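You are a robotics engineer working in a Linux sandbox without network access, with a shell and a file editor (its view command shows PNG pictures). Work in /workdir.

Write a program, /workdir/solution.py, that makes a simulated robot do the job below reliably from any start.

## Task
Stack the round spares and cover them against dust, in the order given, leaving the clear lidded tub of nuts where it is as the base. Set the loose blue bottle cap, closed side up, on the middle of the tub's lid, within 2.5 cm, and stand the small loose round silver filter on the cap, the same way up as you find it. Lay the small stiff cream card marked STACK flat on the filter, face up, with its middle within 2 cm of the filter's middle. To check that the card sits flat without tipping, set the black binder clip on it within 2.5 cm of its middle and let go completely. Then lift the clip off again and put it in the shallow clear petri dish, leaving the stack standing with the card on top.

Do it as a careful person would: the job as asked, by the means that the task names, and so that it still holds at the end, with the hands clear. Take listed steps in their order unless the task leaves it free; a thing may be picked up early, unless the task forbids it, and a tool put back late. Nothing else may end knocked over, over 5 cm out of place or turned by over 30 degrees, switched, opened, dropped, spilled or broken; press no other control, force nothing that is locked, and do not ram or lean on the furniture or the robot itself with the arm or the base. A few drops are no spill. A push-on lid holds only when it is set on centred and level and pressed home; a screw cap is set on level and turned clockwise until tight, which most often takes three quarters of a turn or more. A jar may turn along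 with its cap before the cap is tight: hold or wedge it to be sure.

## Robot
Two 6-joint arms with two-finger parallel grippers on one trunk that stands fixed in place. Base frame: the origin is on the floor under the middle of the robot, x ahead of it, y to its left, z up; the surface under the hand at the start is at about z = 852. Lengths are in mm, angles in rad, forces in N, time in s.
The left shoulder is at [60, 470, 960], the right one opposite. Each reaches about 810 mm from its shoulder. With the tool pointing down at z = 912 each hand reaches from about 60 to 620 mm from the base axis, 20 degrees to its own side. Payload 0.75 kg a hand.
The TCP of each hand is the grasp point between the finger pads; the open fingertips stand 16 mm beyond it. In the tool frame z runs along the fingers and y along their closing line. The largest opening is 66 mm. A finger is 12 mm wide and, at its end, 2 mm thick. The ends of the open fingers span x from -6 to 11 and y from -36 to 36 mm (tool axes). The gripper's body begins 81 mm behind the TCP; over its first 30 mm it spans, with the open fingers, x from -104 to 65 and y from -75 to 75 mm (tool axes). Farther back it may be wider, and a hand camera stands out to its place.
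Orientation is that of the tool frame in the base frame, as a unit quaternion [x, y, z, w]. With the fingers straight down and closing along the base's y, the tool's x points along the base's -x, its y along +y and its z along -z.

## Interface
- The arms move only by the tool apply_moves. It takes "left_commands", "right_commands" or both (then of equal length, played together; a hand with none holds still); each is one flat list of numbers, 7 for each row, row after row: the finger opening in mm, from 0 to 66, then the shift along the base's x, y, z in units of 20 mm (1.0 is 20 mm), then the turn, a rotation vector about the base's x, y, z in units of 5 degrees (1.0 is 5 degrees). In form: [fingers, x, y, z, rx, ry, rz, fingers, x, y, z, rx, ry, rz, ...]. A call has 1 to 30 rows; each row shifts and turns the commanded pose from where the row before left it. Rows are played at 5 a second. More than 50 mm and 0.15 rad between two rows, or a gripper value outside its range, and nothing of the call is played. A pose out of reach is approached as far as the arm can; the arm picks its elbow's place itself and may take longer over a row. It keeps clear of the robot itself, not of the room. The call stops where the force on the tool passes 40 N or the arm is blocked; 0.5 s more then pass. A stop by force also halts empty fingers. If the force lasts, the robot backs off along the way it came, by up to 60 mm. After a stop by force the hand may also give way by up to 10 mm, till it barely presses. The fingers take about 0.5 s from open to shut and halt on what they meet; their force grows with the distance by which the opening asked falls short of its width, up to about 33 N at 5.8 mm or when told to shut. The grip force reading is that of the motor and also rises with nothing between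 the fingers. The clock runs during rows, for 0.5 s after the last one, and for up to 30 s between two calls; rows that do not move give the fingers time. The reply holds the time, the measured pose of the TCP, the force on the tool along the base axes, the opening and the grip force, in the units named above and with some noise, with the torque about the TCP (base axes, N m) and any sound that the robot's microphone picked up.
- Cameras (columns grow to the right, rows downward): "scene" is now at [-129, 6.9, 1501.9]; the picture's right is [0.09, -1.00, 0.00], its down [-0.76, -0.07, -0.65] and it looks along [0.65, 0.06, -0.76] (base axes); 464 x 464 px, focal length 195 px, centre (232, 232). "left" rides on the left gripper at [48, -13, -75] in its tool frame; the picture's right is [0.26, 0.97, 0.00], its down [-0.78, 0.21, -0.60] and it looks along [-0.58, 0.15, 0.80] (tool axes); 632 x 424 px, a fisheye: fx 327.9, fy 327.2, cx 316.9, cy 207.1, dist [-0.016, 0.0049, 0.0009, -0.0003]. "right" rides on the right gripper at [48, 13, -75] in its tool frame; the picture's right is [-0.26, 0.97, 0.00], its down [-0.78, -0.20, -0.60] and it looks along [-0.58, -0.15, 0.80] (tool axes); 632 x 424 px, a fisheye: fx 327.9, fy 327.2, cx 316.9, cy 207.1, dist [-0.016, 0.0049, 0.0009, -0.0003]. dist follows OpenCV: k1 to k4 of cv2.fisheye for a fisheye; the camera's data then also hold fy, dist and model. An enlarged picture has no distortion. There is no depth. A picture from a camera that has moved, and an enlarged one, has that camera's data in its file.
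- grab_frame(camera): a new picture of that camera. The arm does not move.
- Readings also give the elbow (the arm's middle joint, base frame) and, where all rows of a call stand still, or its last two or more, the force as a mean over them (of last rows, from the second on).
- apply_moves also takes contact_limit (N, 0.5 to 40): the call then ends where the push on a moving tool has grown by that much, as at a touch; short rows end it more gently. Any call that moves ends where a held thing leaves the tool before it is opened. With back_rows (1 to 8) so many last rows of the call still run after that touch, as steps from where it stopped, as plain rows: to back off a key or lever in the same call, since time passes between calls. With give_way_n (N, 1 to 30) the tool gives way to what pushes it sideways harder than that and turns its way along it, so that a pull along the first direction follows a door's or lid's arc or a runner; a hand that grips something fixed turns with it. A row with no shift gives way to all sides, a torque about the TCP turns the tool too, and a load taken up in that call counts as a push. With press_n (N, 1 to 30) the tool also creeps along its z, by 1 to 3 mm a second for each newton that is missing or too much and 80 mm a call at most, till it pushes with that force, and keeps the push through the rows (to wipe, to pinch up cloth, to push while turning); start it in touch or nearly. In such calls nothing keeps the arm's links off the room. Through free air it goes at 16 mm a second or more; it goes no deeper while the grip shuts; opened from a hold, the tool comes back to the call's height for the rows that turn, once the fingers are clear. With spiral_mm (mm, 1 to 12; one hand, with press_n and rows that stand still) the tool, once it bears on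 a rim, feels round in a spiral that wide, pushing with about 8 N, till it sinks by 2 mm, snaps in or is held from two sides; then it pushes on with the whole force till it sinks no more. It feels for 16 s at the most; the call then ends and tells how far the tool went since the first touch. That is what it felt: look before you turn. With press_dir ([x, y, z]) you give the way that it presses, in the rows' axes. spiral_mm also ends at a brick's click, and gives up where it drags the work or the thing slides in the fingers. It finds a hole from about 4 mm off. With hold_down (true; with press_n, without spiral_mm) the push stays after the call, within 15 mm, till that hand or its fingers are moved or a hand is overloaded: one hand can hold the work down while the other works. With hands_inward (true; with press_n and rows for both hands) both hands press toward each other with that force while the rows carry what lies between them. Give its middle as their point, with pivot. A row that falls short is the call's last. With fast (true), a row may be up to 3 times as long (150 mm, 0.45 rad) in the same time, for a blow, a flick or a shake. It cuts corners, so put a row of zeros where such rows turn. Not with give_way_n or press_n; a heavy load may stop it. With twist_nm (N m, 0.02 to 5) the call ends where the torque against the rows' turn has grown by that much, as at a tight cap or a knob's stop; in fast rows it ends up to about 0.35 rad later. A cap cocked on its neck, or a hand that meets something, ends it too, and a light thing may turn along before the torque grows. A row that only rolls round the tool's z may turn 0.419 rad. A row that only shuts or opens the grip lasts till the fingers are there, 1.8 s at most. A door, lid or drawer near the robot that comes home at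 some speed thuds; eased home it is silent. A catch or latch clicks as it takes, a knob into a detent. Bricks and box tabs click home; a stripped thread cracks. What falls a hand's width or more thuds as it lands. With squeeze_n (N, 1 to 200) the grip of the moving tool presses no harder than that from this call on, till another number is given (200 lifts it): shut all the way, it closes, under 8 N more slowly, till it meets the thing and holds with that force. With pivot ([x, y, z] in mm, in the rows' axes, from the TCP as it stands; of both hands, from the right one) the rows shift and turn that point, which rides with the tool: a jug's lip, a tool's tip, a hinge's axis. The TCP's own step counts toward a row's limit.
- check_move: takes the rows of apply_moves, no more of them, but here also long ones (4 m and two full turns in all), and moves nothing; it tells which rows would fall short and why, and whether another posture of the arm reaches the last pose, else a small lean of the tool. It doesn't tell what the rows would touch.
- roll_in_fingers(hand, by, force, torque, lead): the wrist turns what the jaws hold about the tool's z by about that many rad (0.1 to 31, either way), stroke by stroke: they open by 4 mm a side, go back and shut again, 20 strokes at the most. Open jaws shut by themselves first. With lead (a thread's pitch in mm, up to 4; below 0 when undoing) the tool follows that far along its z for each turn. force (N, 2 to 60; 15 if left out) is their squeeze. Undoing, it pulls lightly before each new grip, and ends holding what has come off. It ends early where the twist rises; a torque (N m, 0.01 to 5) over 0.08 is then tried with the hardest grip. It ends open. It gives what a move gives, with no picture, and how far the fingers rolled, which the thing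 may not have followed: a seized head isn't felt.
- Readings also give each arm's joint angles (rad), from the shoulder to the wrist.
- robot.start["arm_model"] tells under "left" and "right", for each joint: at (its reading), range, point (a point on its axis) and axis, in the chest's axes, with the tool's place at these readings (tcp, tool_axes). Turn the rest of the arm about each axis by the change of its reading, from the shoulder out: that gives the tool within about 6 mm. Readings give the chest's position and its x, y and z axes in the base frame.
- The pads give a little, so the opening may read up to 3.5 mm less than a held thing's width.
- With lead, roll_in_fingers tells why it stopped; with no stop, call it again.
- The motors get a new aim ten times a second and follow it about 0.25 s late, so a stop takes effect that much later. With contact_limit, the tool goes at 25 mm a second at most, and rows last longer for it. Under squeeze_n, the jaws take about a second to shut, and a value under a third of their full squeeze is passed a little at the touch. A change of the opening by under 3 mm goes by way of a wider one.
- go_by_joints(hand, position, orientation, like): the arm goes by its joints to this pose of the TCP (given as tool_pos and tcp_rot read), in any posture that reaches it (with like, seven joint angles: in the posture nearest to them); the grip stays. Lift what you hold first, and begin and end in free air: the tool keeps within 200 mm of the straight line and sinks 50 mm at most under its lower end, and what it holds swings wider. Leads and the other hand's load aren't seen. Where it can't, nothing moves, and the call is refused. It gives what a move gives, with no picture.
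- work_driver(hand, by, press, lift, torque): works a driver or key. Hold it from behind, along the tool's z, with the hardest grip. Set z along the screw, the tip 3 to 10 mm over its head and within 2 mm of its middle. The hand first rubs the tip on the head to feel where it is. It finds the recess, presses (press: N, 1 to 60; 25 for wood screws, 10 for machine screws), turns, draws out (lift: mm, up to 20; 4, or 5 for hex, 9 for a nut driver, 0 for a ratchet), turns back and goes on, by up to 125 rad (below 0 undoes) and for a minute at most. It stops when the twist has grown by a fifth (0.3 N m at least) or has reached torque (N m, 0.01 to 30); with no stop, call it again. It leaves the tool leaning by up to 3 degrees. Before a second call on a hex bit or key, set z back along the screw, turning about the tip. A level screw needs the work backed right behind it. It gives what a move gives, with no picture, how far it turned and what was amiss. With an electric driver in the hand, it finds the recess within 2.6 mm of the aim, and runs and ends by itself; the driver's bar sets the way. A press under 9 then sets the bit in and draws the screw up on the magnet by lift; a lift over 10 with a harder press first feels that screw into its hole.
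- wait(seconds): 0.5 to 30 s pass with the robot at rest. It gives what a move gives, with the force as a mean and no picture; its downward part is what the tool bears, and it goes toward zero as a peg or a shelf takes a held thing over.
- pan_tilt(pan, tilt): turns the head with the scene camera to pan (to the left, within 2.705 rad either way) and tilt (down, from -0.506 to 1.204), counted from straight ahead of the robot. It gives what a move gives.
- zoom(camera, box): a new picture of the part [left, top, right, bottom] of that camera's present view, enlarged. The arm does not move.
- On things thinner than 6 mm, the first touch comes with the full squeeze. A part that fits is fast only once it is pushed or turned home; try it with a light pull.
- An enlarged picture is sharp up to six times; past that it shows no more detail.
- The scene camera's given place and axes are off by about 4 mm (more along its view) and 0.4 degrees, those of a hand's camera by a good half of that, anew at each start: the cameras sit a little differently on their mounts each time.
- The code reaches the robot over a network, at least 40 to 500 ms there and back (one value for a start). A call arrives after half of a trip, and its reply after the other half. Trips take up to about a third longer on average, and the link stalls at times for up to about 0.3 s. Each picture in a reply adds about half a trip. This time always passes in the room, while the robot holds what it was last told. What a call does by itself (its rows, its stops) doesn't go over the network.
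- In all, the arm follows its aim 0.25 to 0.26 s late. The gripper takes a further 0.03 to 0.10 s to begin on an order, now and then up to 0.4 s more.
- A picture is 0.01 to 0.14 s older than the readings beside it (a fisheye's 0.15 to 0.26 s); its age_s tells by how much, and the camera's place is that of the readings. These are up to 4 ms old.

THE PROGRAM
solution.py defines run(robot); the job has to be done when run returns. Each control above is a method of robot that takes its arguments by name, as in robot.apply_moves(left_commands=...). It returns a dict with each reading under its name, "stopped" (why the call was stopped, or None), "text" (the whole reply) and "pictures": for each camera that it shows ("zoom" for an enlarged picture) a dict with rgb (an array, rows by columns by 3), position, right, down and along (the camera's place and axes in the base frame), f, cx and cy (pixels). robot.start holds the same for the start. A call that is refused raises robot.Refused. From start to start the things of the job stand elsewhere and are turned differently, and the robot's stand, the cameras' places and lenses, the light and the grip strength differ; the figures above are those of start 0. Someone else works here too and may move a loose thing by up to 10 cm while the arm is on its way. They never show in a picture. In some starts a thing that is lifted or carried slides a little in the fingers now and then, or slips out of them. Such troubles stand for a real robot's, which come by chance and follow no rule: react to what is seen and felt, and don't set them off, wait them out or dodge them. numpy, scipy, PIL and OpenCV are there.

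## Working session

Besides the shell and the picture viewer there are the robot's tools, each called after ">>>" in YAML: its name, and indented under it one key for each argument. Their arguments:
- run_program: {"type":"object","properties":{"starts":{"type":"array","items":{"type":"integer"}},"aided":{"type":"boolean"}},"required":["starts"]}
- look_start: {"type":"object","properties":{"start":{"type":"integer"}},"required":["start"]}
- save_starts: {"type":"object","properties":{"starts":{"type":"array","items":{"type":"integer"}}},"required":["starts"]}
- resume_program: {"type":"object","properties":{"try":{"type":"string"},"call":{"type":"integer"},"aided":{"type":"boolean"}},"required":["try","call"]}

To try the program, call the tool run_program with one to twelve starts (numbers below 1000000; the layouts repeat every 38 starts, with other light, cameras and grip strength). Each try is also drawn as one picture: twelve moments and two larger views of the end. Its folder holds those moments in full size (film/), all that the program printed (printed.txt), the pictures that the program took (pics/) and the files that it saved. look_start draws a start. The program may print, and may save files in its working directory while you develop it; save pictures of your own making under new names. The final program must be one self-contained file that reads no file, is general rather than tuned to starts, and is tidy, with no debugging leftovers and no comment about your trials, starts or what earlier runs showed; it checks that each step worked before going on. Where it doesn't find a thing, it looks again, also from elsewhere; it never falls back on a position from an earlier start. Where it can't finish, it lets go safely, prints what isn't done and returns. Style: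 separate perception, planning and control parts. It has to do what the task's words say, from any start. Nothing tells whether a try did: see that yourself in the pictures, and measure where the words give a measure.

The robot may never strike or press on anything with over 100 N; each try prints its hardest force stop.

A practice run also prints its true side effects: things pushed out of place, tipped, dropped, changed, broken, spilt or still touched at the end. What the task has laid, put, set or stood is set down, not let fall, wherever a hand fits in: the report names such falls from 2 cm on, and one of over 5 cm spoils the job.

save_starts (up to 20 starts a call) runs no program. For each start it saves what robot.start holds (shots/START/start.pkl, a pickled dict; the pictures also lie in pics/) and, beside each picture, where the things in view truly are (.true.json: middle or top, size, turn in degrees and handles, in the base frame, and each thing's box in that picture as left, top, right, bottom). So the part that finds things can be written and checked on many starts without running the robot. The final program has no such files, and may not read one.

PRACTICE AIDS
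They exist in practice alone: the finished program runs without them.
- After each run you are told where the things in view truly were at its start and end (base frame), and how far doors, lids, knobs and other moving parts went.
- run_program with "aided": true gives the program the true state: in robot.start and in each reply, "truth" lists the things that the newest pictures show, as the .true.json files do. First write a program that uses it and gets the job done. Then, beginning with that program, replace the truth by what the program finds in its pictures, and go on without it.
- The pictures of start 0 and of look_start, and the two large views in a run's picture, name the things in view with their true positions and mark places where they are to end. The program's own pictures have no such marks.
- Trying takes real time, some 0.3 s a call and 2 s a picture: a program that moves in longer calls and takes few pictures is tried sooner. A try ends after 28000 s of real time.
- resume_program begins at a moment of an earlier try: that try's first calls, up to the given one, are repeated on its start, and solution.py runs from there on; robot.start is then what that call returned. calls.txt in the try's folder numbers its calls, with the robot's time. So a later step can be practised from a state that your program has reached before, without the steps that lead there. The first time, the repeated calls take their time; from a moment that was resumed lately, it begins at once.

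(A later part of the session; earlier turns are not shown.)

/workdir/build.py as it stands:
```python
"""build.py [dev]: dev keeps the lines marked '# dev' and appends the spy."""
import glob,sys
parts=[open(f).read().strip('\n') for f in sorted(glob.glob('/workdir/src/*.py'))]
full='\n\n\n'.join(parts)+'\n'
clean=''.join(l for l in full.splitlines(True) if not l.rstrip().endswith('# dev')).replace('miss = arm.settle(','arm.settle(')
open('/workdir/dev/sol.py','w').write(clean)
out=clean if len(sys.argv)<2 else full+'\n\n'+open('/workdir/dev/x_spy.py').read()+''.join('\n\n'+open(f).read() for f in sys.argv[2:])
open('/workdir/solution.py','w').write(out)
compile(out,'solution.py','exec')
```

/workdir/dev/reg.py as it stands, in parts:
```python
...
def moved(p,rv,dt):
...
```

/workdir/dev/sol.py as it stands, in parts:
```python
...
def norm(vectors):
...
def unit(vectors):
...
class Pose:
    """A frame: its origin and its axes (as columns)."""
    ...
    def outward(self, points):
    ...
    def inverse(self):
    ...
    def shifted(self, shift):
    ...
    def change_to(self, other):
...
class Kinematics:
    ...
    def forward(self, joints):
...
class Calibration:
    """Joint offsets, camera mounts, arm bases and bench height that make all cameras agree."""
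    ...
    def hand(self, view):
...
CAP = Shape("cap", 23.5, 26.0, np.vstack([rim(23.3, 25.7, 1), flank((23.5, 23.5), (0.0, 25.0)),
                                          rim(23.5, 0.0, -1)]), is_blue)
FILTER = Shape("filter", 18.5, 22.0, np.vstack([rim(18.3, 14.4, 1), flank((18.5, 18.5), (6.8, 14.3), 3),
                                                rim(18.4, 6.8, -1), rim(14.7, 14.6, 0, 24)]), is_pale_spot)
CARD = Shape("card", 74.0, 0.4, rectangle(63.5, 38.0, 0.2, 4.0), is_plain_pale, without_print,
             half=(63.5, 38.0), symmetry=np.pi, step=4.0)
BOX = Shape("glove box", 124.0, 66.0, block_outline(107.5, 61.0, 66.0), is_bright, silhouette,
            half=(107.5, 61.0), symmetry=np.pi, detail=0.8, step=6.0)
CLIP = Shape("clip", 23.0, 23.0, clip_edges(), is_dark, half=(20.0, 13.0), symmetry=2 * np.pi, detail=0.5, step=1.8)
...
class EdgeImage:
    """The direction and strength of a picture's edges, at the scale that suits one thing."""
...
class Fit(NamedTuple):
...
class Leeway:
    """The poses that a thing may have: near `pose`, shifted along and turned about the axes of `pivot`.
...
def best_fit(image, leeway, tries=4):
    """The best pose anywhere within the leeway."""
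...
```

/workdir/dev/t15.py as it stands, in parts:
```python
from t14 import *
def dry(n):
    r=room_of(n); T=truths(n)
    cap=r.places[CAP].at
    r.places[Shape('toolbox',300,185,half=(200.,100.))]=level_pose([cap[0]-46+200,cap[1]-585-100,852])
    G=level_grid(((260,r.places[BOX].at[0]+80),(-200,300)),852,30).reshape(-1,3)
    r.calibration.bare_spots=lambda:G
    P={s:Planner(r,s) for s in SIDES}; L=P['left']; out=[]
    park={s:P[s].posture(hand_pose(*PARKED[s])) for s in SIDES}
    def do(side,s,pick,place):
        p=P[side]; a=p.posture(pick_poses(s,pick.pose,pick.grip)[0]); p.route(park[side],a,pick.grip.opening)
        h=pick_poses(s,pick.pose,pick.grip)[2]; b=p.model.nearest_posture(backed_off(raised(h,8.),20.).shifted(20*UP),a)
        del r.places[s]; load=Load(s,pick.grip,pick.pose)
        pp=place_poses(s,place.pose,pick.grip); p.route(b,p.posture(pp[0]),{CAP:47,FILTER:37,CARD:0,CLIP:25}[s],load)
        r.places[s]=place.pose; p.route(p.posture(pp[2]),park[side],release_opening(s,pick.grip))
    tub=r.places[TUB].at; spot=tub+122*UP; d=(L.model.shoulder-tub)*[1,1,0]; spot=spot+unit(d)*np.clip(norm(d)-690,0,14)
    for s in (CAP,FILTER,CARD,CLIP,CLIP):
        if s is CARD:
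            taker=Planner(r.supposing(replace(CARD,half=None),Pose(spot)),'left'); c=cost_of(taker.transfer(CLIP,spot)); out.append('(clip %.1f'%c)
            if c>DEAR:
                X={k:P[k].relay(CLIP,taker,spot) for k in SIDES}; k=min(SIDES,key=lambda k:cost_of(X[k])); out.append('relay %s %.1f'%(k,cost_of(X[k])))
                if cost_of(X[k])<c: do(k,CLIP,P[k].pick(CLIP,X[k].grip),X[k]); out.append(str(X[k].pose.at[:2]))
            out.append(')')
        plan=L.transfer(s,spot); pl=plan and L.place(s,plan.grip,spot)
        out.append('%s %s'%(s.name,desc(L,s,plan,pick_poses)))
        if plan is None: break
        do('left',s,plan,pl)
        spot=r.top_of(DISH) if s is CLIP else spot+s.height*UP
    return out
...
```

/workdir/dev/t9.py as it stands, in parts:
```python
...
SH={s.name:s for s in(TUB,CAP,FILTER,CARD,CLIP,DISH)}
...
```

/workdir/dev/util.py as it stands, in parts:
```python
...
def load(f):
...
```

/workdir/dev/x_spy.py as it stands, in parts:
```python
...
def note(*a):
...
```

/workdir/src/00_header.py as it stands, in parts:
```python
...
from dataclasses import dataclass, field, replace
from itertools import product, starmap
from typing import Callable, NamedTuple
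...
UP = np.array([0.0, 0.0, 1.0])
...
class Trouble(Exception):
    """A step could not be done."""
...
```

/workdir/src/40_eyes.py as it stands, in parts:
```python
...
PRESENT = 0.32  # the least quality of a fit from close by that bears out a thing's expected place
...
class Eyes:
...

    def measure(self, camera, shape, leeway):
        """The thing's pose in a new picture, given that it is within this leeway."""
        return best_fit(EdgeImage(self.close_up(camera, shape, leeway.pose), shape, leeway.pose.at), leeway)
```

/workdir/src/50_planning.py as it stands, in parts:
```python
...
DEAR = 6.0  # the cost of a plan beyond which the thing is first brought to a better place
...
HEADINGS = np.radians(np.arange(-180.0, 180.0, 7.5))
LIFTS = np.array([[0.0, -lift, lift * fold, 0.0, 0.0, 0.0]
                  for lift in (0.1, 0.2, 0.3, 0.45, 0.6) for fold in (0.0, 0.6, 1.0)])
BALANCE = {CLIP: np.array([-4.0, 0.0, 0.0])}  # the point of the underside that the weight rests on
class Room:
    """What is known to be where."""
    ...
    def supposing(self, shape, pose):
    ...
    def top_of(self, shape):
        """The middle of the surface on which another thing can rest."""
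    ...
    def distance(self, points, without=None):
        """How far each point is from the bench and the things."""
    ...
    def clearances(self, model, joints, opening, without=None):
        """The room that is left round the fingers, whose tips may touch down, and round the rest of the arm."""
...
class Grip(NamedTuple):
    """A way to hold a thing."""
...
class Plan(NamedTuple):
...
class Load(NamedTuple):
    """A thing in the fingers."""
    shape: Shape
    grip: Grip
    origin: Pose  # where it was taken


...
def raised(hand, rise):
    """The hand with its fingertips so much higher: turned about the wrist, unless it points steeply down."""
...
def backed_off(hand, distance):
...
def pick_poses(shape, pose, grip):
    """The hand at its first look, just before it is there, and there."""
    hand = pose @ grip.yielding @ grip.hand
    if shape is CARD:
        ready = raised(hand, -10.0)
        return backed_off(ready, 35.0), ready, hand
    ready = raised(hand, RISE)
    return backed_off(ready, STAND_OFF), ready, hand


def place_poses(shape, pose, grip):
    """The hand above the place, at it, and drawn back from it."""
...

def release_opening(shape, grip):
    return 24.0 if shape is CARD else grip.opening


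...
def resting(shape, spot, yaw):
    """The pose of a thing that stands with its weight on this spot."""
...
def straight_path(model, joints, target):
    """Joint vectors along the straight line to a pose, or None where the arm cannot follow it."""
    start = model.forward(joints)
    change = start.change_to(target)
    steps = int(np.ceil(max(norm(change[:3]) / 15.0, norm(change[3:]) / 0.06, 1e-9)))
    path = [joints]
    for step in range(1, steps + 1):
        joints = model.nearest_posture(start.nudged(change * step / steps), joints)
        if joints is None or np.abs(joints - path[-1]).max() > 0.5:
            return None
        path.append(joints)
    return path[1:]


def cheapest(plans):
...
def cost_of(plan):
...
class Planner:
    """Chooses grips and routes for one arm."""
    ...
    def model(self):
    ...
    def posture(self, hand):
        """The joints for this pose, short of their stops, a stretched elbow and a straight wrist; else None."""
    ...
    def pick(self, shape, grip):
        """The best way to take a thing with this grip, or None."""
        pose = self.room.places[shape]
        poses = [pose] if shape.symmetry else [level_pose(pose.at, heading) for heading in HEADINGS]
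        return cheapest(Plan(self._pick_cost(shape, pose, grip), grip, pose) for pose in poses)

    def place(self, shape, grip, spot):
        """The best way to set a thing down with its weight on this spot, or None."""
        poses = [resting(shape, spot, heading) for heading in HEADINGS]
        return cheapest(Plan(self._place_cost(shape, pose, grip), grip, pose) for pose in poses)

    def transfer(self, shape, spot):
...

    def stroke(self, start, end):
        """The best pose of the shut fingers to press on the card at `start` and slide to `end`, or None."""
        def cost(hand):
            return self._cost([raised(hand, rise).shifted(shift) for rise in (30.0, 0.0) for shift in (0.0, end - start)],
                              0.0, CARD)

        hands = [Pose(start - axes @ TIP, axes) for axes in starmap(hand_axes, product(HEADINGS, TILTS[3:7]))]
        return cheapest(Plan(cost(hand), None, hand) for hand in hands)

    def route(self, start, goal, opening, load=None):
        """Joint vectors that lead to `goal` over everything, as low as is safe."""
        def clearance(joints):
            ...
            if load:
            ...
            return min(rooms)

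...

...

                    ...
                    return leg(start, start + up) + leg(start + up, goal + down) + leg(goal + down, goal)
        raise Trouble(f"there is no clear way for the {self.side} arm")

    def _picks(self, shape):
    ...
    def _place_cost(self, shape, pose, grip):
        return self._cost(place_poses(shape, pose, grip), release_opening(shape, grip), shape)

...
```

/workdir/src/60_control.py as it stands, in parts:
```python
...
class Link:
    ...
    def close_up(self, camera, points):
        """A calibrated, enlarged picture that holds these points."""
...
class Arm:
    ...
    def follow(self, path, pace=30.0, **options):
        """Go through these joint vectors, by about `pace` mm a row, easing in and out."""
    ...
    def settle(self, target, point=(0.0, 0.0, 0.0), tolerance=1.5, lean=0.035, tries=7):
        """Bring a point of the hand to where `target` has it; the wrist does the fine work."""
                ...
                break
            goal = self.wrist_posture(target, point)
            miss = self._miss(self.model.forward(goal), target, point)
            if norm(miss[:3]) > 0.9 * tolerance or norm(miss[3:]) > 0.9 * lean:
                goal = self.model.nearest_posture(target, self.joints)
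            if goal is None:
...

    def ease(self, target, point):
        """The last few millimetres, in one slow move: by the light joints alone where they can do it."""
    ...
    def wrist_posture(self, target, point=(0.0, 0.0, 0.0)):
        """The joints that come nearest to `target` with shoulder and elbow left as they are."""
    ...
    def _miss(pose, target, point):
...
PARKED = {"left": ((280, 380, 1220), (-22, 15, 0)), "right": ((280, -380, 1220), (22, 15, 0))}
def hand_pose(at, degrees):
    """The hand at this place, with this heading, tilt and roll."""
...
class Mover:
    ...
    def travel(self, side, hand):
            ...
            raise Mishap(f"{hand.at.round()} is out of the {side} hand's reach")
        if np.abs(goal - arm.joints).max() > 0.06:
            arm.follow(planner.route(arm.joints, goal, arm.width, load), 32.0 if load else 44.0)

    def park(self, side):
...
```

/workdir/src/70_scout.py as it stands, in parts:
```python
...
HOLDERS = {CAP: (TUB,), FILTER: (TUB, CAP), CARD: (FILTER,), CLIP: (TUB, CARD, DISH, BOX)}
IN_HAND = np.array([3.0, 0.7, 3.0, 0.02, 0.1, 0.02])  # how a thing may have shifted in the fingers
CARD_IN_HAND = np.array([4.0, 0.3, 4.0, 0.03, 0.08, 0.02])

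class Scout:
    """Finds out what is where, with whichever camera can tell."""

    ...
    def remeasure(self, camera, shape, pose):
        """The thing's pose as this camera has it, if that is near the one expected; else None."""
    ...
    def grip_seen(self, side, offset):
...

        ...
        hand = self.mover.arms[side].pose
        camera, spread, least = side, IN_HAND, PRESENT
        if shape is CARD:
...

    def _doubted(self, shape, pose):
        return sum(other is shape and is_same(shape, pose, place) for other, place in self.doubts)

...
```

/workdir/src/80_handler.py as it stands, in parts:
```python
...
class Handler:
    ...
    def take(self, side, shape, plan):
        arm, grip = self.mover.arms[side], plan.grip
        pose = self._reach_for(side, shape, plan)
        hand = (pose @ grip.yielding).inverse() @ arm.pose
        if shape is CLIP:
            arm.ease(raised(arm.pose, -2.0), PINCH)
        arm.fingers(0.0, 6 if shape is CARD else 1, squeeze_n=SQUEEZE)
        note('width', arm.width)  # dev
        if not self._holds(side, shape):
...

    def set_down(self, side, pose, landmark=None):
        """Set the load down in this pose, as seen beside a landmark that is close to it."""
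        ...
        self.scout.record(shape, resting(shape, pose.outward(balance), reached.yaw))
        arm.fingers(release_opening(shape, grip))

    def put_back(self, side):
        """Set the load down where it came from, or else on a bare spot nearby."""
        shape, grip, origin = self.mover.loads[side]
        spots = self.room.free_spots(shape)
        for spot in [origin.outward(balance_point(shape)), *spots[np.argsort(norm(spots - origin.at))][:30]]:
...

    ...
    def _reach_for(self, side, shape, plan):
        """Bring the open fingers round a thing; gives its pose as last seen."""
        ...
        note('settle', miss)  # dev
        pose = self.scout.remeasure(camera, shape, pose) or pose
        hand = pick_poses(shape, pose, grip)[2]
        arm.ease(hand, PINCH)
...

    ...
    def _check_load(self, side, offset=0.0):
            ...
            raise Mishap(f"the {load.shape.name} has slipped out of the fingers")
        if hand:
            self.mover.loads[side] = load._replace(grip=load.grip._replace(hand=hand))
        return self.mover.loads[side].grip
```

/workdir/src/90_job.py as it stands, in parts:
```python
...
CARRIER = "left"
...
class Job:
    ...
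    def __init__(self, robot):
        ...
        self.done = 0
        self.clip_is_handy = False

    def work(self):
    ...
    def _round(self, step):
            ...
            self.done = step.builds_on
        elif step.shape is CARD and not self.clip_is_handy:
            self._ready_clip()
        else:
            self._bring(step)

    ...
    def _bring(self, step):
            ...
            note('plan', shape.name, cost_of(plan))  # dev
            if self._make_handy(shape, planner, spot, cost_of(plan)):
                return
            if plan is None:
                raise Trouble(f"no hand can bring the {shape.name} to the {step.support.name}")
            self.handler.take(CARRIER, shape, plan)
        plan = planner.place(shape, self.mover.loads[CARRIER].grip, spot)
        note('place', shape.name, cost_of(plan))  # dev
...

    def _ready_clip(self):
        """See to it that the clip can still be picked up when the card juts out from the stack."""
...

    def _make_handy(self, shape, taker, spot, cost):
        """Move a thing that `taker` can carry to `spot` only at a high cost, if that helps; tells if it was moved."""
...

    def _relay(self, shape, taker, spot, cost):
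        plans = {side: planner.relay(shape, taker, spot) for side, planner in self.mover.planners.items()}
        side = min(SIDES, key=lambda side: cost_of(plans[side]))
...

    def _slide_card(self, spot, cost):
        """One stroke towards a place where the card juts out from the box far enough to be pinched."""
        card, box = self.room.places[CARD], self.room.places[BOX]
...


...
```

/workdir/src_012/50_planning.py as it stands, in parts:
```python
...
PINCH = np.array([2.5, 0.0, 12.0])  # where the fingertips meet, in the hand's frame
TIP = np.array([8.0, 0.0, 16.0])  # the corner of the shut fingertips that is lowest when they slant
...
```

View /workdir/runs/014_start21/film.png

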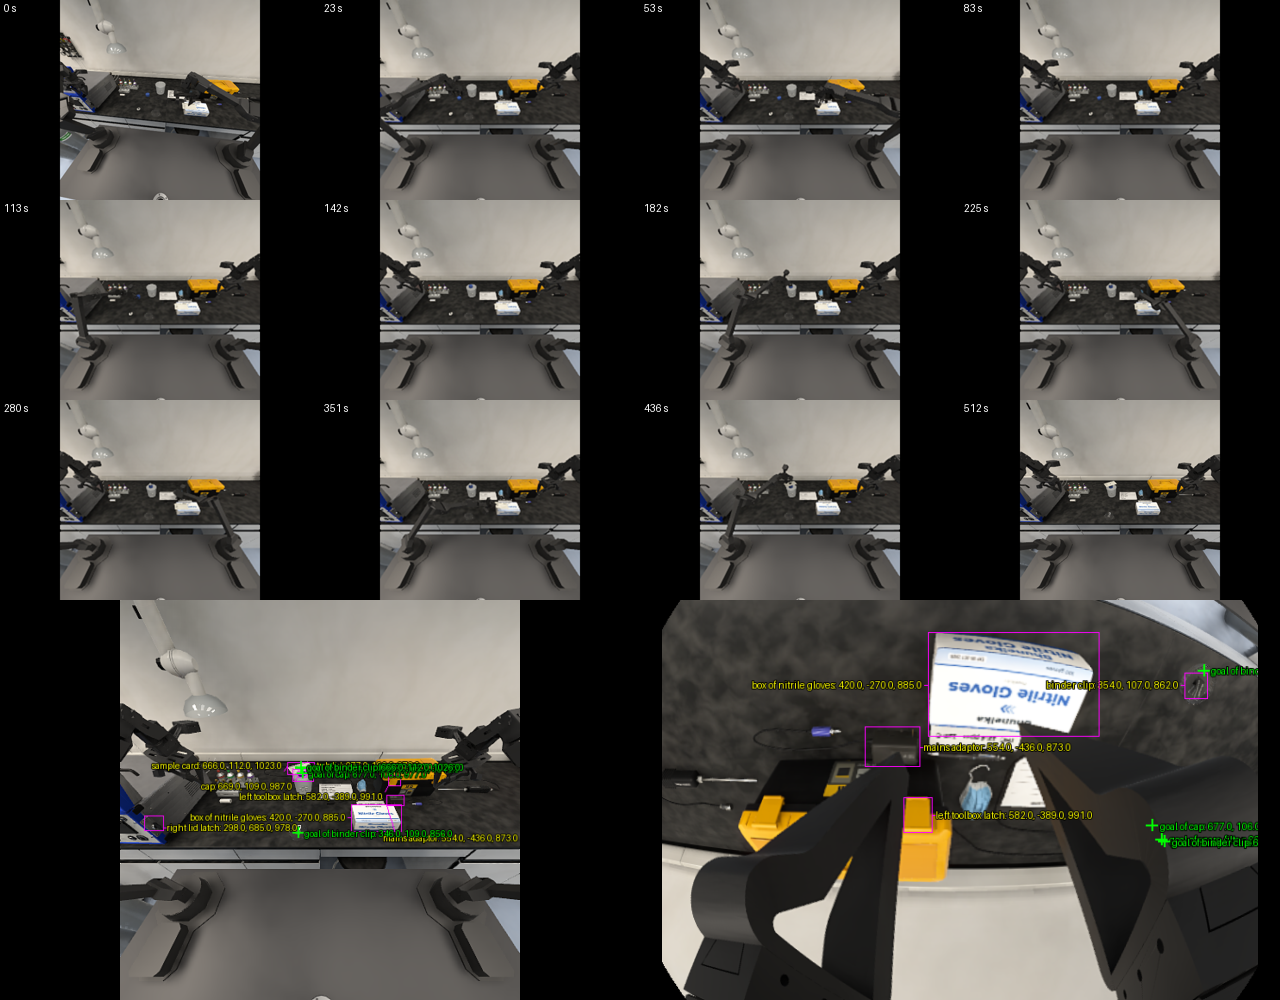

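```bash
cd /workdir/dev && cat > t30.py <<'EOF'
from t9 import *
SH['glove box']=BOX
d=load('/workdir/runs/014_start2/views.pkl')
c=Calibration(d['mounts']); c.errors=d['errors']
r=Room(c,{SH[k]:p for k,p in d['places'].items() if k in SH}); P=Planner(r,'left')
l=d['looks'][51]; h=l['hand']['left']; g=Grip(l['pose'].inverse()@h,66.)
start=P.posture(h); print(start)
pl=P.place(CARD,g,r.top_of(FILTER)); goal=P.posture(place_poses(CARD,pl.pose,g)[0]); print(goal)
def cl(j):
    pose=P.model.forward(j)@g.hand.inverse()
    return np.round([*r.clearances(P.model,j,0),r.distance(pose.outward(CARD.edges[:,:3])).min()]).tolist()
for name,j in (('s',start),('g',goal)):
    for l in LIFTS: print(name,l[1:3],[cl(j+l*t) for t in (0,.1,.25,.5,1)])
EOF
python3 t30.py
```

```text
[ 1.15  0.7   1.28 -2.08  0.37  0.36]
[0.52 0.29 2.03 2.38 1.09 2.11]
s [-0.1  0. ] [[67.0, 35.0, 35.0], [71.0, 40.0, 43.0], [74.0, 47.0, 55.0], [81.0, 49.0, 74.0], [100.0, 56.0, 114.0]]
s [-0.1   0.06] [[67.0, 35.0, 35.0], [70.0, 38.0, 39.0], [70.0, 42.0, 46.0], [72.0, 47.0, 58.0], [79.0, 45.0, 80.0]]
s [-0.1  0.1] [[67.0, 35.0, 35.0], [69.0, 36.0, 37.0], [68.0, 38.0, 41.0], [67.0, 42.0, 47.0], [66.0, 42.0, 58.0]]
s [-0.2  0. ] [[67.0, 35.0, 35.0], [73.0, 45.0, 51.0], [81.0, 49.0, 74.0], [100.0, 56.0, 114.0], [136.0, 98.0, 186.0]]
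s [-0.2   0.12] [[67.0, 35.0, 35.0], [70.0, 40.0, 44.0], [72.0, 47.0, 58.0], [79.0, 45.0, 80.0], [101.0, 56.0, 123.0]]
s [-0.2  0.2] [[67.0, 35.0, 35.0], [68.0, 38.0, 40.0], [67.0, 42.0, 47.0], [66.0, 42.0, 58.0], [71.0, 36.0, 79.0]]
s [-0.3  0. ] [[67.0, 35.0, 35.0], [75.0, 49.0, 59.0], [90.0, 51.0, 94.0], [121.0, 75.0, 153.0], [176.0, 129.0, 221.0]]
s [-0.3   0.18] [[67.0, 35.0, 35.0], [71.0, 43.0, 49.0], [75.0, 46.0, 69.0], [89.0, 48.0, 102.0], [113.0, 81.0, 152.0]]
s [-0.3  0.3] [[67.0, 35.0, 35.0], [68.0, 39.0, 42.0], [67.0, 44.0, 52.0], [68.0, 39.0, 68.0], [82.0, 43.0, 97.0]]
s [-0.45  0.  ] [[67.0, 35.0, 35.0], [79.0, 49.0, 71.0], [105.0, 60.0, 124.0], [145.0, 104.0, 193.0], [249.0, 197.0, 291.0]]
s [-0.45  0.27] [[67.0, 35.0, 35.0], [72.0, 47.0, 55.0], [81.0, 45.0, 86.0], [104.0, 61.0, 134.0], [144.0, 105.0, 171.0]]
s [-0.45  0.45] [[67.0, 35.0, 35.0], [67.0, 41.0, 45.0], [67.0, 41.0, 60.0], [73.0, 37.0, 83.0], [90.0, 65.0, 94.0]]
s [-0.6  0. ] [[67.0, 35.0, 35.0], [84.0, 49.0, 82.0], [121.0, 75.0, 153.0], [176.0, 129.0, 221.0], [325.0, 271.0, 367.0]]
s [-0.6   0.36] [[67.0, 35.0, 35.0], [73.0, 47.0, 62.0], [89.0, 48.0, 102.0], [113.0, 81.0, 152.0], [182.0, 142.0, 202.0]]
s [-0.6  0.6] [[67.0, 35.0, 35.0], [67.0, 43.0, 49.0], [68.0, 39.0, 68.0], [82.0, 43.0, 97.0], [102.0, 93.0, 88.0]]
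g [-0.1  0. ] [[45.0, 53.0, 40.0], [49.0, 53.0, 44.0], [55.0, 53.0, 52.0], [65.0, 55.0, 64.0], [86.0, 66.0, 89.0]]
g [-0.1   0.06] [[45.0, 53.0, 40.0], [47.0, 54.0, 43.0], [51.0, 56.0, 48.0], [58.0, 60.0, 57.0], [72.0, 69.0, 70.0]]
g [-0.1  0.1] [[45.0, 53.0, 40.0], [46.0, 55.0, 42.0], [49.0, 58.0, 46.0], [53.0, 63.0, 48.0], [62.0, 75.0, 53.0]]
g [-0.2  0. ] [[45.0, 53.0, 40.0], [53.0, 53.0, 49.0], [65.0, 55.0, 64.0], [86.0, 66.0, 89.0], [129.0, 102.0, 139.0]]
g [-0.2   0.12] [[45.0, 53.0, 40.0], [50.0, 55.0, 47.0], [58.0, 60.0, 57.0], [72.0, 69.0, 70.0], [102.0, 91.0, 98.0]]
g [-0.2  0.2] [[45.0, 53.0, 40.0], [48.0, 57.0, 45.0], [53.0, 63.0, 48.0], [62.0, 75.0, 53.0], [84.0, 98.0, 64.0]]
g [-0.3  0. ] [[45.0, 53.0, 40.0], [57.0, 53.0, 54.0], [76.0, 60.0, 76.0], [108.0, 83.0, 114.0], [173.0, 136.0, 189.0]]
g [-0.3   0.18] [[45.0, 53.0, 40.0], [52.0, 57.0, 50.0], [65.0, 64.0, 64.0], [87.0, 80.0, 84.0], [132.0, 116.0, 125.0]]
g [-0.3  0.3] [[45.0, 53.0, 40.0], [50.0, 59.0, 46.0], [58.0, 69.0, 50.0], [73.0, 86.0, 59.0], [107.0, 122.0, 79.0]]
g [-0.45  0.  ] [[45.0, 53.0, 40.0], [63.0, 55.0, 61.0], [92.0, 70.0, 95.0], [139.0, 112.0, 151.0], [241.0, 193.0, 263.0]]
g [-0.45  0.27] [[45.0, 53.0, 40.0], [57.0, 59.0, 55.0], [76.0, 71.0, 74.0], [110.0, 97.0, 104.0], [175.0, 154.0, 166.0]]
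g [-0.45  0.45] [[45.0, 53.0, 40.0], [52.0, 62.0, 48.0], [65.0, 77.0, 54.0], [90.0, 104.0, 68.0], [144.0, 144.0, 110.0]]
g [-0.6  0. ] [[45.0, 53.0, 40.0], [69.0, 57.0, 69.0], [108.0, 83.0, 114.0], [173.0, 136.0, 189.0], [308.0, 257.0, 336.0]]
g [-0.6   0.36] [[45.0, 53.0, 40.0], [61.0, 61.0, 59.0], [87.0, 80.0, 84.0], [132.0, 116.0, 125.0], [217.0, 190.0, 206.0]]
g [-0.6  0.6] [[45.0, 53.0, 40.0], [55.0, 66.0, 49.0], [73.0, 86.0, 59.0], [107.0, 122.0, 79.0], [172.0, 143.0, 144.0]]
```

```bash
cd /workdir && python3 - <<'EOF'
p='src/50_planning.py'; s=open(p).read()
s=s.replace('''        ready = raised(hand, -10.0)
        return backed_off(ready, 35.0), ready, hand
''','''        lower_tip = hand.outward([PINCH + [0.0, side * grip.opening / 2, 0.0] for side in (-1.0, 1.0)])[:, 2].min()
        ready = hand.shifted(min(0.0, pose.at[2] - 16.0 - lower_tip) * UP)
        return ready.shifted(-35.0 * unit(hand.axes[:, 2] * [1.0, 1.0, 0.0])), ready, hand
''')
s=s.replace('''def release_opening(shape, grip):
    return 24.0 if shape is CARD else grip.opening
''','''def release_opening(shape, pose, grip):
    return 24.0 if shape is CARD and pose.lean < 0.05 else grip.opening
''')
s=s.replace("release_opening(shape, grip), shape)","release_opening(shape, pose, grip), shape)")
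s=s.replace("for lift in (0.1, 0.2, 0.3, 0.45, 0.6) for","for lift in (0.1, 0.2, 0.3, 0.45, 0.6, 0.8) for")
s=s.replace('''    def place(self, shape, grip, spot):
        """The best way to set a thing down with its weight on this spot, or None."""
        poses = [resting(shape, spot, heading) for heading in HEADINGS]
        return cheapest(Plan(self._place_cost(shape, pose, grip), grip, pose) for pose in poses)
''','''    def place(self, shape, grip, spot, start=None):
        """The best way to set a thing down with its weight on this spot (from the posture `start`), or None."""
        def cost(pose):
            own = self._place_cost(shape, pose, grip)
            if start is None or own == np.inf:
                return own
            return own + 0.1 * np.abs(self.posture(pose @ grip.hand) - start).sum()

        poses = [resting(shape, spot, heading) for heading in HEADINGS]
        return cheapest(Plan(cost(pose), grip, pose) for pose in poses)
''')
s=s.replace('''"""Joint vectors that lead to `goal` over everything, as low as is safe."""''','''"""Joint vectors that lead to `goal` over everything, as low as is safe; None if there is no such way."""''')
s=s.replace('''        raise Trouble(f"there is no clear way for the {self.side} arm")
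''','''        return None
''')
s=s.replace('''    origin: Pose  # where it was taken''','''    origin: Pose  # its pose when the fingers had shut''')
open(p,'w').write(s)

p='src/60_control.py'; s=open(p).read()
s=s.replace('''        goal = self.wrist_posture(target, point)
        if abs(self._miss(self.model.forward(goal), target, point)[2]) > 0.6:
''','''        goal = self.wrist_posture(target, point)
        miss = self._miss(self.model.forward(goal), target, point)
        if abs(miss[2]) > 0.6 or norm(miss[3:]) > 0.06:
''')
s=s.replace('''        if np.abs(goal - arm.joints).max() > 0.06:
            arm.follow(planner.route(arm.joints, goal, arm.width, load), 32.0 if load else 44.0)
''','''        if np.abs(goal - arm.joints).max() < 0.06:
            return
        for stops in ([arm.joints, goal], [arm.joints, planner.posture(hand_pose(*PARKED[side])), goal]):
            legs = [planner.route(start, end, arm.width, load) for start, end in zip(stops, stops[1:])]
            if all(legs):
                return arm.follow(sum(legs, []), 32.0 if load else 44.0)
        raise Trouble(f"there is no clear way for the {side} arm")
''')
open(p,'w').write(s)

p='src/40_eyes.py'; s=open(p).read()
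s=s.replace('''    def measure(self, camera, shape, leeway):
        """The thing's pose in a new picture, given that it is within this leeway."""
        return best_fit(EdgeImage(self.close_up(camera, shape, leeway.pose), shape, leeway.pose.at), leeway)''','''    def measure(self, camera, shape, *leeways):
        """The thing's pose in a new picture; each of the ever wider leeways has to give a clearly better fit."""
        pose = leeways[0].pose
        image = EdgeImage(self.close_up(camera, shape, pose), shape, pose.at)
        fits = [best_fit(image, leeway) for leeway in leeways]
        return max((Fit(fit.pose, fit.quality - 0.05 * rank) for rank, fit in enumerate(fits)),
                   key=lambda fit: fit.quality)''')
open(p,'w').write(s)

p='src/70_scout.py'; s=open(p).read()
a=s.index("IN_HAND = np.array"); b=s.index("class Scout")
s=s[:a]+'''IN_HAND = {  # how far a thing may have shifted along, and turned about, the hand's axes
    CAP: (3.0, 0.7, 3.0, 0.02, 0.1, 0.02), FILTER: (3.0, 0.7, 3.0, 0.02, 0.1, 0.02),
    CARD: (4.0, 0.3, 4.0, 0.03, 0.08, 0.02), CLIP: (3.0, 0.7, 3.0, 0.02, 0.02, 0.02)}


'''+s[b:]
a=s.index("        camera, spread, least = side, IN_HAND, PRESENT"); b=s.index("    def _doubted")
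s=s[:a]+'''        camera, least = side, PRESENT
        if shape is CARD:
            hand, camera, least = hand.shifted(-offset), "scene", 0.42
        pose, pivot = hand @ grip.hand.inverse(), hand @ Pose(PINCH)
        self.last_seen[shape] = np.r_[pose.at[:2], self.room.bench]
        fit = self.eyes.measure(camera, shape, *(Leeway(pose, widening * np.array(IN_HAND[shape]), pivot)
                                                 for widening in (0.35, 1.0, 2.5)))
        note('held', shape.name, fit.quality, pose.change_to(fit.pose)[:3], np.degrees(pose.change_to(fit.pose)[3:] @ hand.axes), self.mover.arms[side].width)  # dev
        return fit.pose.inverse() @ hand if fit.quality > least else None

'''+s[b:]
open(p,'w').write(s)

p='src/80_handler.py'; s=open(p).read()
s=s.replace('''        hand = (pose @ grip.yielding).inverse() @ arm.pose
        if shape is CLIP:
            arm.ease(raised(arm.pose, -2.0), PINCH)
''','''        pose = self._reach_for(side, shape, plan) @ grip.yielding
        hand = pose.inverse() @ arm.pose
''').replace('''        pose = self._reach_for(side, shape, plan)
        pose = self''','''        pose = self''')
s=s.replace('''        if shape is CLIP:
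            arm.settle(hand, PINCH, 1.5, tries=2)
            note('trimmed', arm.pose.outward(PINCH) - hand.outward(PINCH))  # dev
''','''        if shape is CLIP:  # it is so low that the tips have to touch down beside it
            arm.settle(hand, PINCH, 1.5, tries=2)
            arm.ease(raised(arm.pose, -2.0), PINCH)
            note('dipped', arm.pose.outward(PINCH) - hand.outward(PINCH))  # dev
''')
s=s.replace('''        pose = self.scout.remeasure(camera, shape, pose) or pose
''','''        if camera == side:
            pose = self.scout.remeasure(camera, shape, pose) or pose
''')
s=s.replace("release_opening(shape, grip))","release_opening(shape, pose, grip))")
a=s.index("    def put_back"); b=s.index("    def stroke")
s=s[:a]+'''    def put_back(self, side):
        self.set_down(side, self.mover.loads[side].origin)

'''+s[b:]
s=s.replace('''        if hand:
            self.mover.loads[side] = load._replace(grip=load.grip._replace(hand=hand))
        return self.mover.loads[side].grip
''','''        hand = hand or load.grip.hand
        if load.shape is CLIP:  # the tips cannot have got below the surface that it was taken from
            hand = hand.shifted(max(0.0, -0.5 - hand.outward(TIP)[2]) * UP)
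        self.mover.loads[side] = load._replace(grip=load.grip._replace(hand=hand))
        return self.mover.loads[side].grip
''')
open(p,'w').write(s)

p='src/90_job.py'; s=open(p).read()
s=s.replace("        self.clip_is_handy = False\n","")
s=s.replace('''        elif step.shape is CARD and not self.clip_is_handy:
            self._ready_clip()
''','')
a=s.index("    def _ready_clip"); b=s.index("    def _relay")
s=s[:a]+s[b:]
s=s.replace('''            if self._make_handy(shape, planner, spot, cost_of(plan)):
                return
''','''            make_handy = self._slide_card if shape is CARD else partial(self._relay, shape)
            if cost_of(plan) > DEAR and make_handy(spot, cost_of(plan)):
                return
''')
s=s.replace('''    def _relay(self, shape, taker, spot, cost):
''','''    def _relay(self, shape, spot, cost):
        """Bring a thing to a bare spot, if the way over it costs less than `cost`; tells if it was moved."""
        taker = self.mover.planners[CARRIER]
''')
s=s.replace('''"""One stroke towards a place where the card juts out from the box far enough to be pinched."""''','''"""The same for the card: one stroke towards a place where it juts out from the box and can be pinched."""''')
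s=s.replace("self.mover.loads[CARRIER].grip, spot)","self.mover.loads[CARRIER].grip, spot, self.mover.arms[CARRIER].joints)")
open(p,'w').write(s)
p='src/00_header.py'; s=open(p).read()
s=s.replace("from itertools","from functools import partial\nfrom itertools")
open(p,'w').write(s)

p='dev/t15.py'; s=open(p).read()
s=s.replace("release_opening(s,pick.grip)","release_opening(s,place.pose,pick.grip)")
s=s.replace('''        if s is CARD:
            taker=Planner(r.supposing(replace(CARD,half=None),Pose(spot)),'left');''','''        if s is CLIP:
            taker=L;''')
s=s.replace("p.route(","route(p,").replace("def dry(n):",'''def route(p,a,b,*k):
    if p.route(a,b,*k) is None:
        park=p.posture(hand_pose(*PARKED[p.side])); print('via park',bool(p.route(a,park,*k)),bool(p.route(park,b,*k)))
def dry(n):''')
s=s.replace("pl=plan and L.place(s,plan.grip,spot)","pl=plan and L.place(s,plan.grip,spot,L.posture(plan.pose@plan.grip.yielding@plan.grip.hand))")
open(p,'w').write(s)
EOF
python3 build.py dev; cd dev; (timeout 560 python3 t15.py $(ls ../shots | sort -n | head -17) > /tmp/a.txt 2>&1 & timeout 560 python3 t15.py $(ls ../shots | sort -n | tail -n +18) > /tmp/b.txt 2>&1; wait; cat /tmp/a.txt /tmp/b.txt | sed -E 's/cap c.*card/card/')
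```

```text
0 card c2.5 t81 off-22 (clip 1.8 ) clip c1.8 t35 off36 (clip 1.5 ) clip c1.5 t42 off9 14s
1 card c3.0 t81 off-20 (clip 3.2 ) clip c3.2 t47 off-1 (clip 2.1 ) clip c2.1 t47 off-1 10s
2 card c3.7 t79 off16 (clip inf relay right 11.9 [ 350. -110.] ) clip c1.8 t35 off28 (clip 1.5 ) clip c1.5 t42 off11 18s
3 card c3.0 t81 off-20 (clip 2.1 ) clip c2.1 t42 off10 (clip 1.5 ) clip c1.5 t42 off16 12s
4 card c2.4 t81 off-20 (clip 2.1 ) clip c2.1 t42 off-1 (clip 1.5 ) clip c1.5 t42 off-3 12s
5 card c2.3 t81 off-18 (clip 2.0 ) clip c2.0 t42 off-40 (clip 1.7 ) clip c1.7 t42 off-24 13s
6 card c4.4 t82 off-7 (clip inf relay right 6.6 [ 470. -110.] ) clip c2.8 t47 off29 (clip 2.2 ) clip c2.2 t47 off2 11s
7 card c4.4 t82 off-7 (clip inf relay right 6.3 [ 470. -110.] ) clip c2.3 t42 off0 (clip 1.8 ) clip c1.8 t47 off-3 11s
8 card c3.0 t81 off-20 (clip inf relay right 4.6 [ 470. -110.] ) clip c1.8 t42 off0 (clip 1.5 ) clip c1.5 t42 off9 13s
9 card c3.9 t77 off-25 (clip 5.3 ) clip c5.3 t42 off-19 (clip 1.5 ) clip c1.5 t42 off-16 10s
10 card c2.2 t81 off-18 (clip inf relay right 5.2 [380. -80.] ) clip c1.8 t42 off-29 (clip 1.7 ) clip c1.7 t42 off-3 13s
11 card c2.4 t81 off-20 (clip 2.2 ) clip c2.2 t42 off-3 (clip 1.7 ) clip c1.7 t42 off-3 11s
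12 card c3.5 t80 off13 (clip 8.9 relay right 4.1 [ 440. -110.] ) clip c1.6 t35 off0 (clip 1.4 ) clip c1.4 t42 off0 13s
13 card c3.1 t74 off-10 (clip 9.3 relay right 6.0 [ 410. -110.] ) clip c2.5 t47 off29 (clip 1.9 ) clip c1.9 t47 off18 12s
14 card c2.3 t81 off-18 (clip 4.7 ) clip c4.7 t42 off-48 (clip 1.6 ) clip c1.6 t42 off-20 12s
16 card c2.2 t81 off-18 (clip 8.2 relay right 5.5 [ 410. -110.] ) clip c2.5 t42 off-29 (clip 2.0 ) clip c2.0 t47 off-2 14s
17 card c3.4 t81 off-12 (clip 2.8 ) clip c2.8 t47 off12 (clip 1.7 ) clip c1.7 t42 off25 11s
18 card c3.4 t81 off-12 (clip 4.7 ) clip c4.7 t35 off-41 (clip 1.5 ) clip c1.5 t42 off-6 12s
19 card c2.4 t81 off-22 (clip 5.3 ) clip c5.3 t47 off-41 (clip 2.1 ) clip c2.1 t47 off-8 10s
20 card c3.4 t74 off-26 (clip inf relay right 5.3 [ 410. -110.] ) clip c1.6 t35 off0 (clip 1.4 ) clip c1.4 t42 off8 15s
21 card c2.4 t81 off-22 (clip inf relay right 8.4 [470. -20.] ) clip c3.1 t47 off-29 (clip 2.7 ) clip c2.7 t47 off0 13s
23 card c3.3 t74 off-26 (clip 2.0 ) clip c2.0 t42 off33 (clip 1.6 ) clip c1.6 t42 off23 12s
25 card c3.7 t79 off16 (clip inf relay right 4.9 [ 440. -110.] ) clip c1.7 t35 off0 (clip 1.9 ) clip c1.9 t42 off15 14s
26 card c2.4 t81 off-22 (clip 4.0 ) clip c4.0 t47 off25 (clip 2.1 ) clip c2.1 t47 off7 11s
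27 card c2.4 t81 off-22 (clip 5.7 ) clip c5.7 t47 off37 (clip 2.2 ) clip c2.2 t47 off2 9s
28 card c2.3 t81 off-18 (clip 1.7 ) clip c1.7 t42 off31 (clip 1.5 ) clip c1.5 t42 off5 11s
29 card c3.7 t74 off-22 (clip inf relay right 6.2 [ 440. -110.] ) clip c2.1 t35 off0 (clip 1.5 ) clip c1.5 t42 off0 12s
30 card c2.5 t81 off-22 (clip inf relay right 6.0 [ 440. -110.] ) clip c1.5 t35 off0 (clip 1.5 ) clip c1.5 t42 off-2 15s
31 card c2.3 t78 off-16 (clip inf relay right 5.9 [410. -50.] ) clip c2.1 t35 off0 (clip 1.5 ) clip c1.5 t42 off3 14s
33 card c3.2 t78 off-20 (clip inf relay right 6.8 [470. -50.] ) clip c2.2 t42 off29 (clip 1.8 ) clip c1.8 t47 off5 12s
34 card c2.3 t78 off-16 (clip 2.7 ) clip c2.7 t35 off-56 (clip 1.4 ) clip c1.4 t42 off-4 11s
35 card c3.6 t76 off22 (clip inf relay right 4.6 [ 410. -110.] ) clip c1.8 t42 off-28 (clip 1.5 ) clip c1.5 t42 off-16 13s
37 card c3.1 t81 off-17 (clip 3.4 ) clip c3.4 t42 off30 (clip 1.6 ) clip c1.6 t42 off20 14s
38 card c2.5 t81 off-22 (clip 1.8 ) clip c1.8 t35 off36 (clip 1.5 ) clip c1.5 t42 off9 14s
53 card c2.8 t78 off-14 (clip inf relay right 7.6 [440. -80.] ) clip c4.3 t51 off29 (clip 3.6 ) clip c3.6 t51 off1 12s
```

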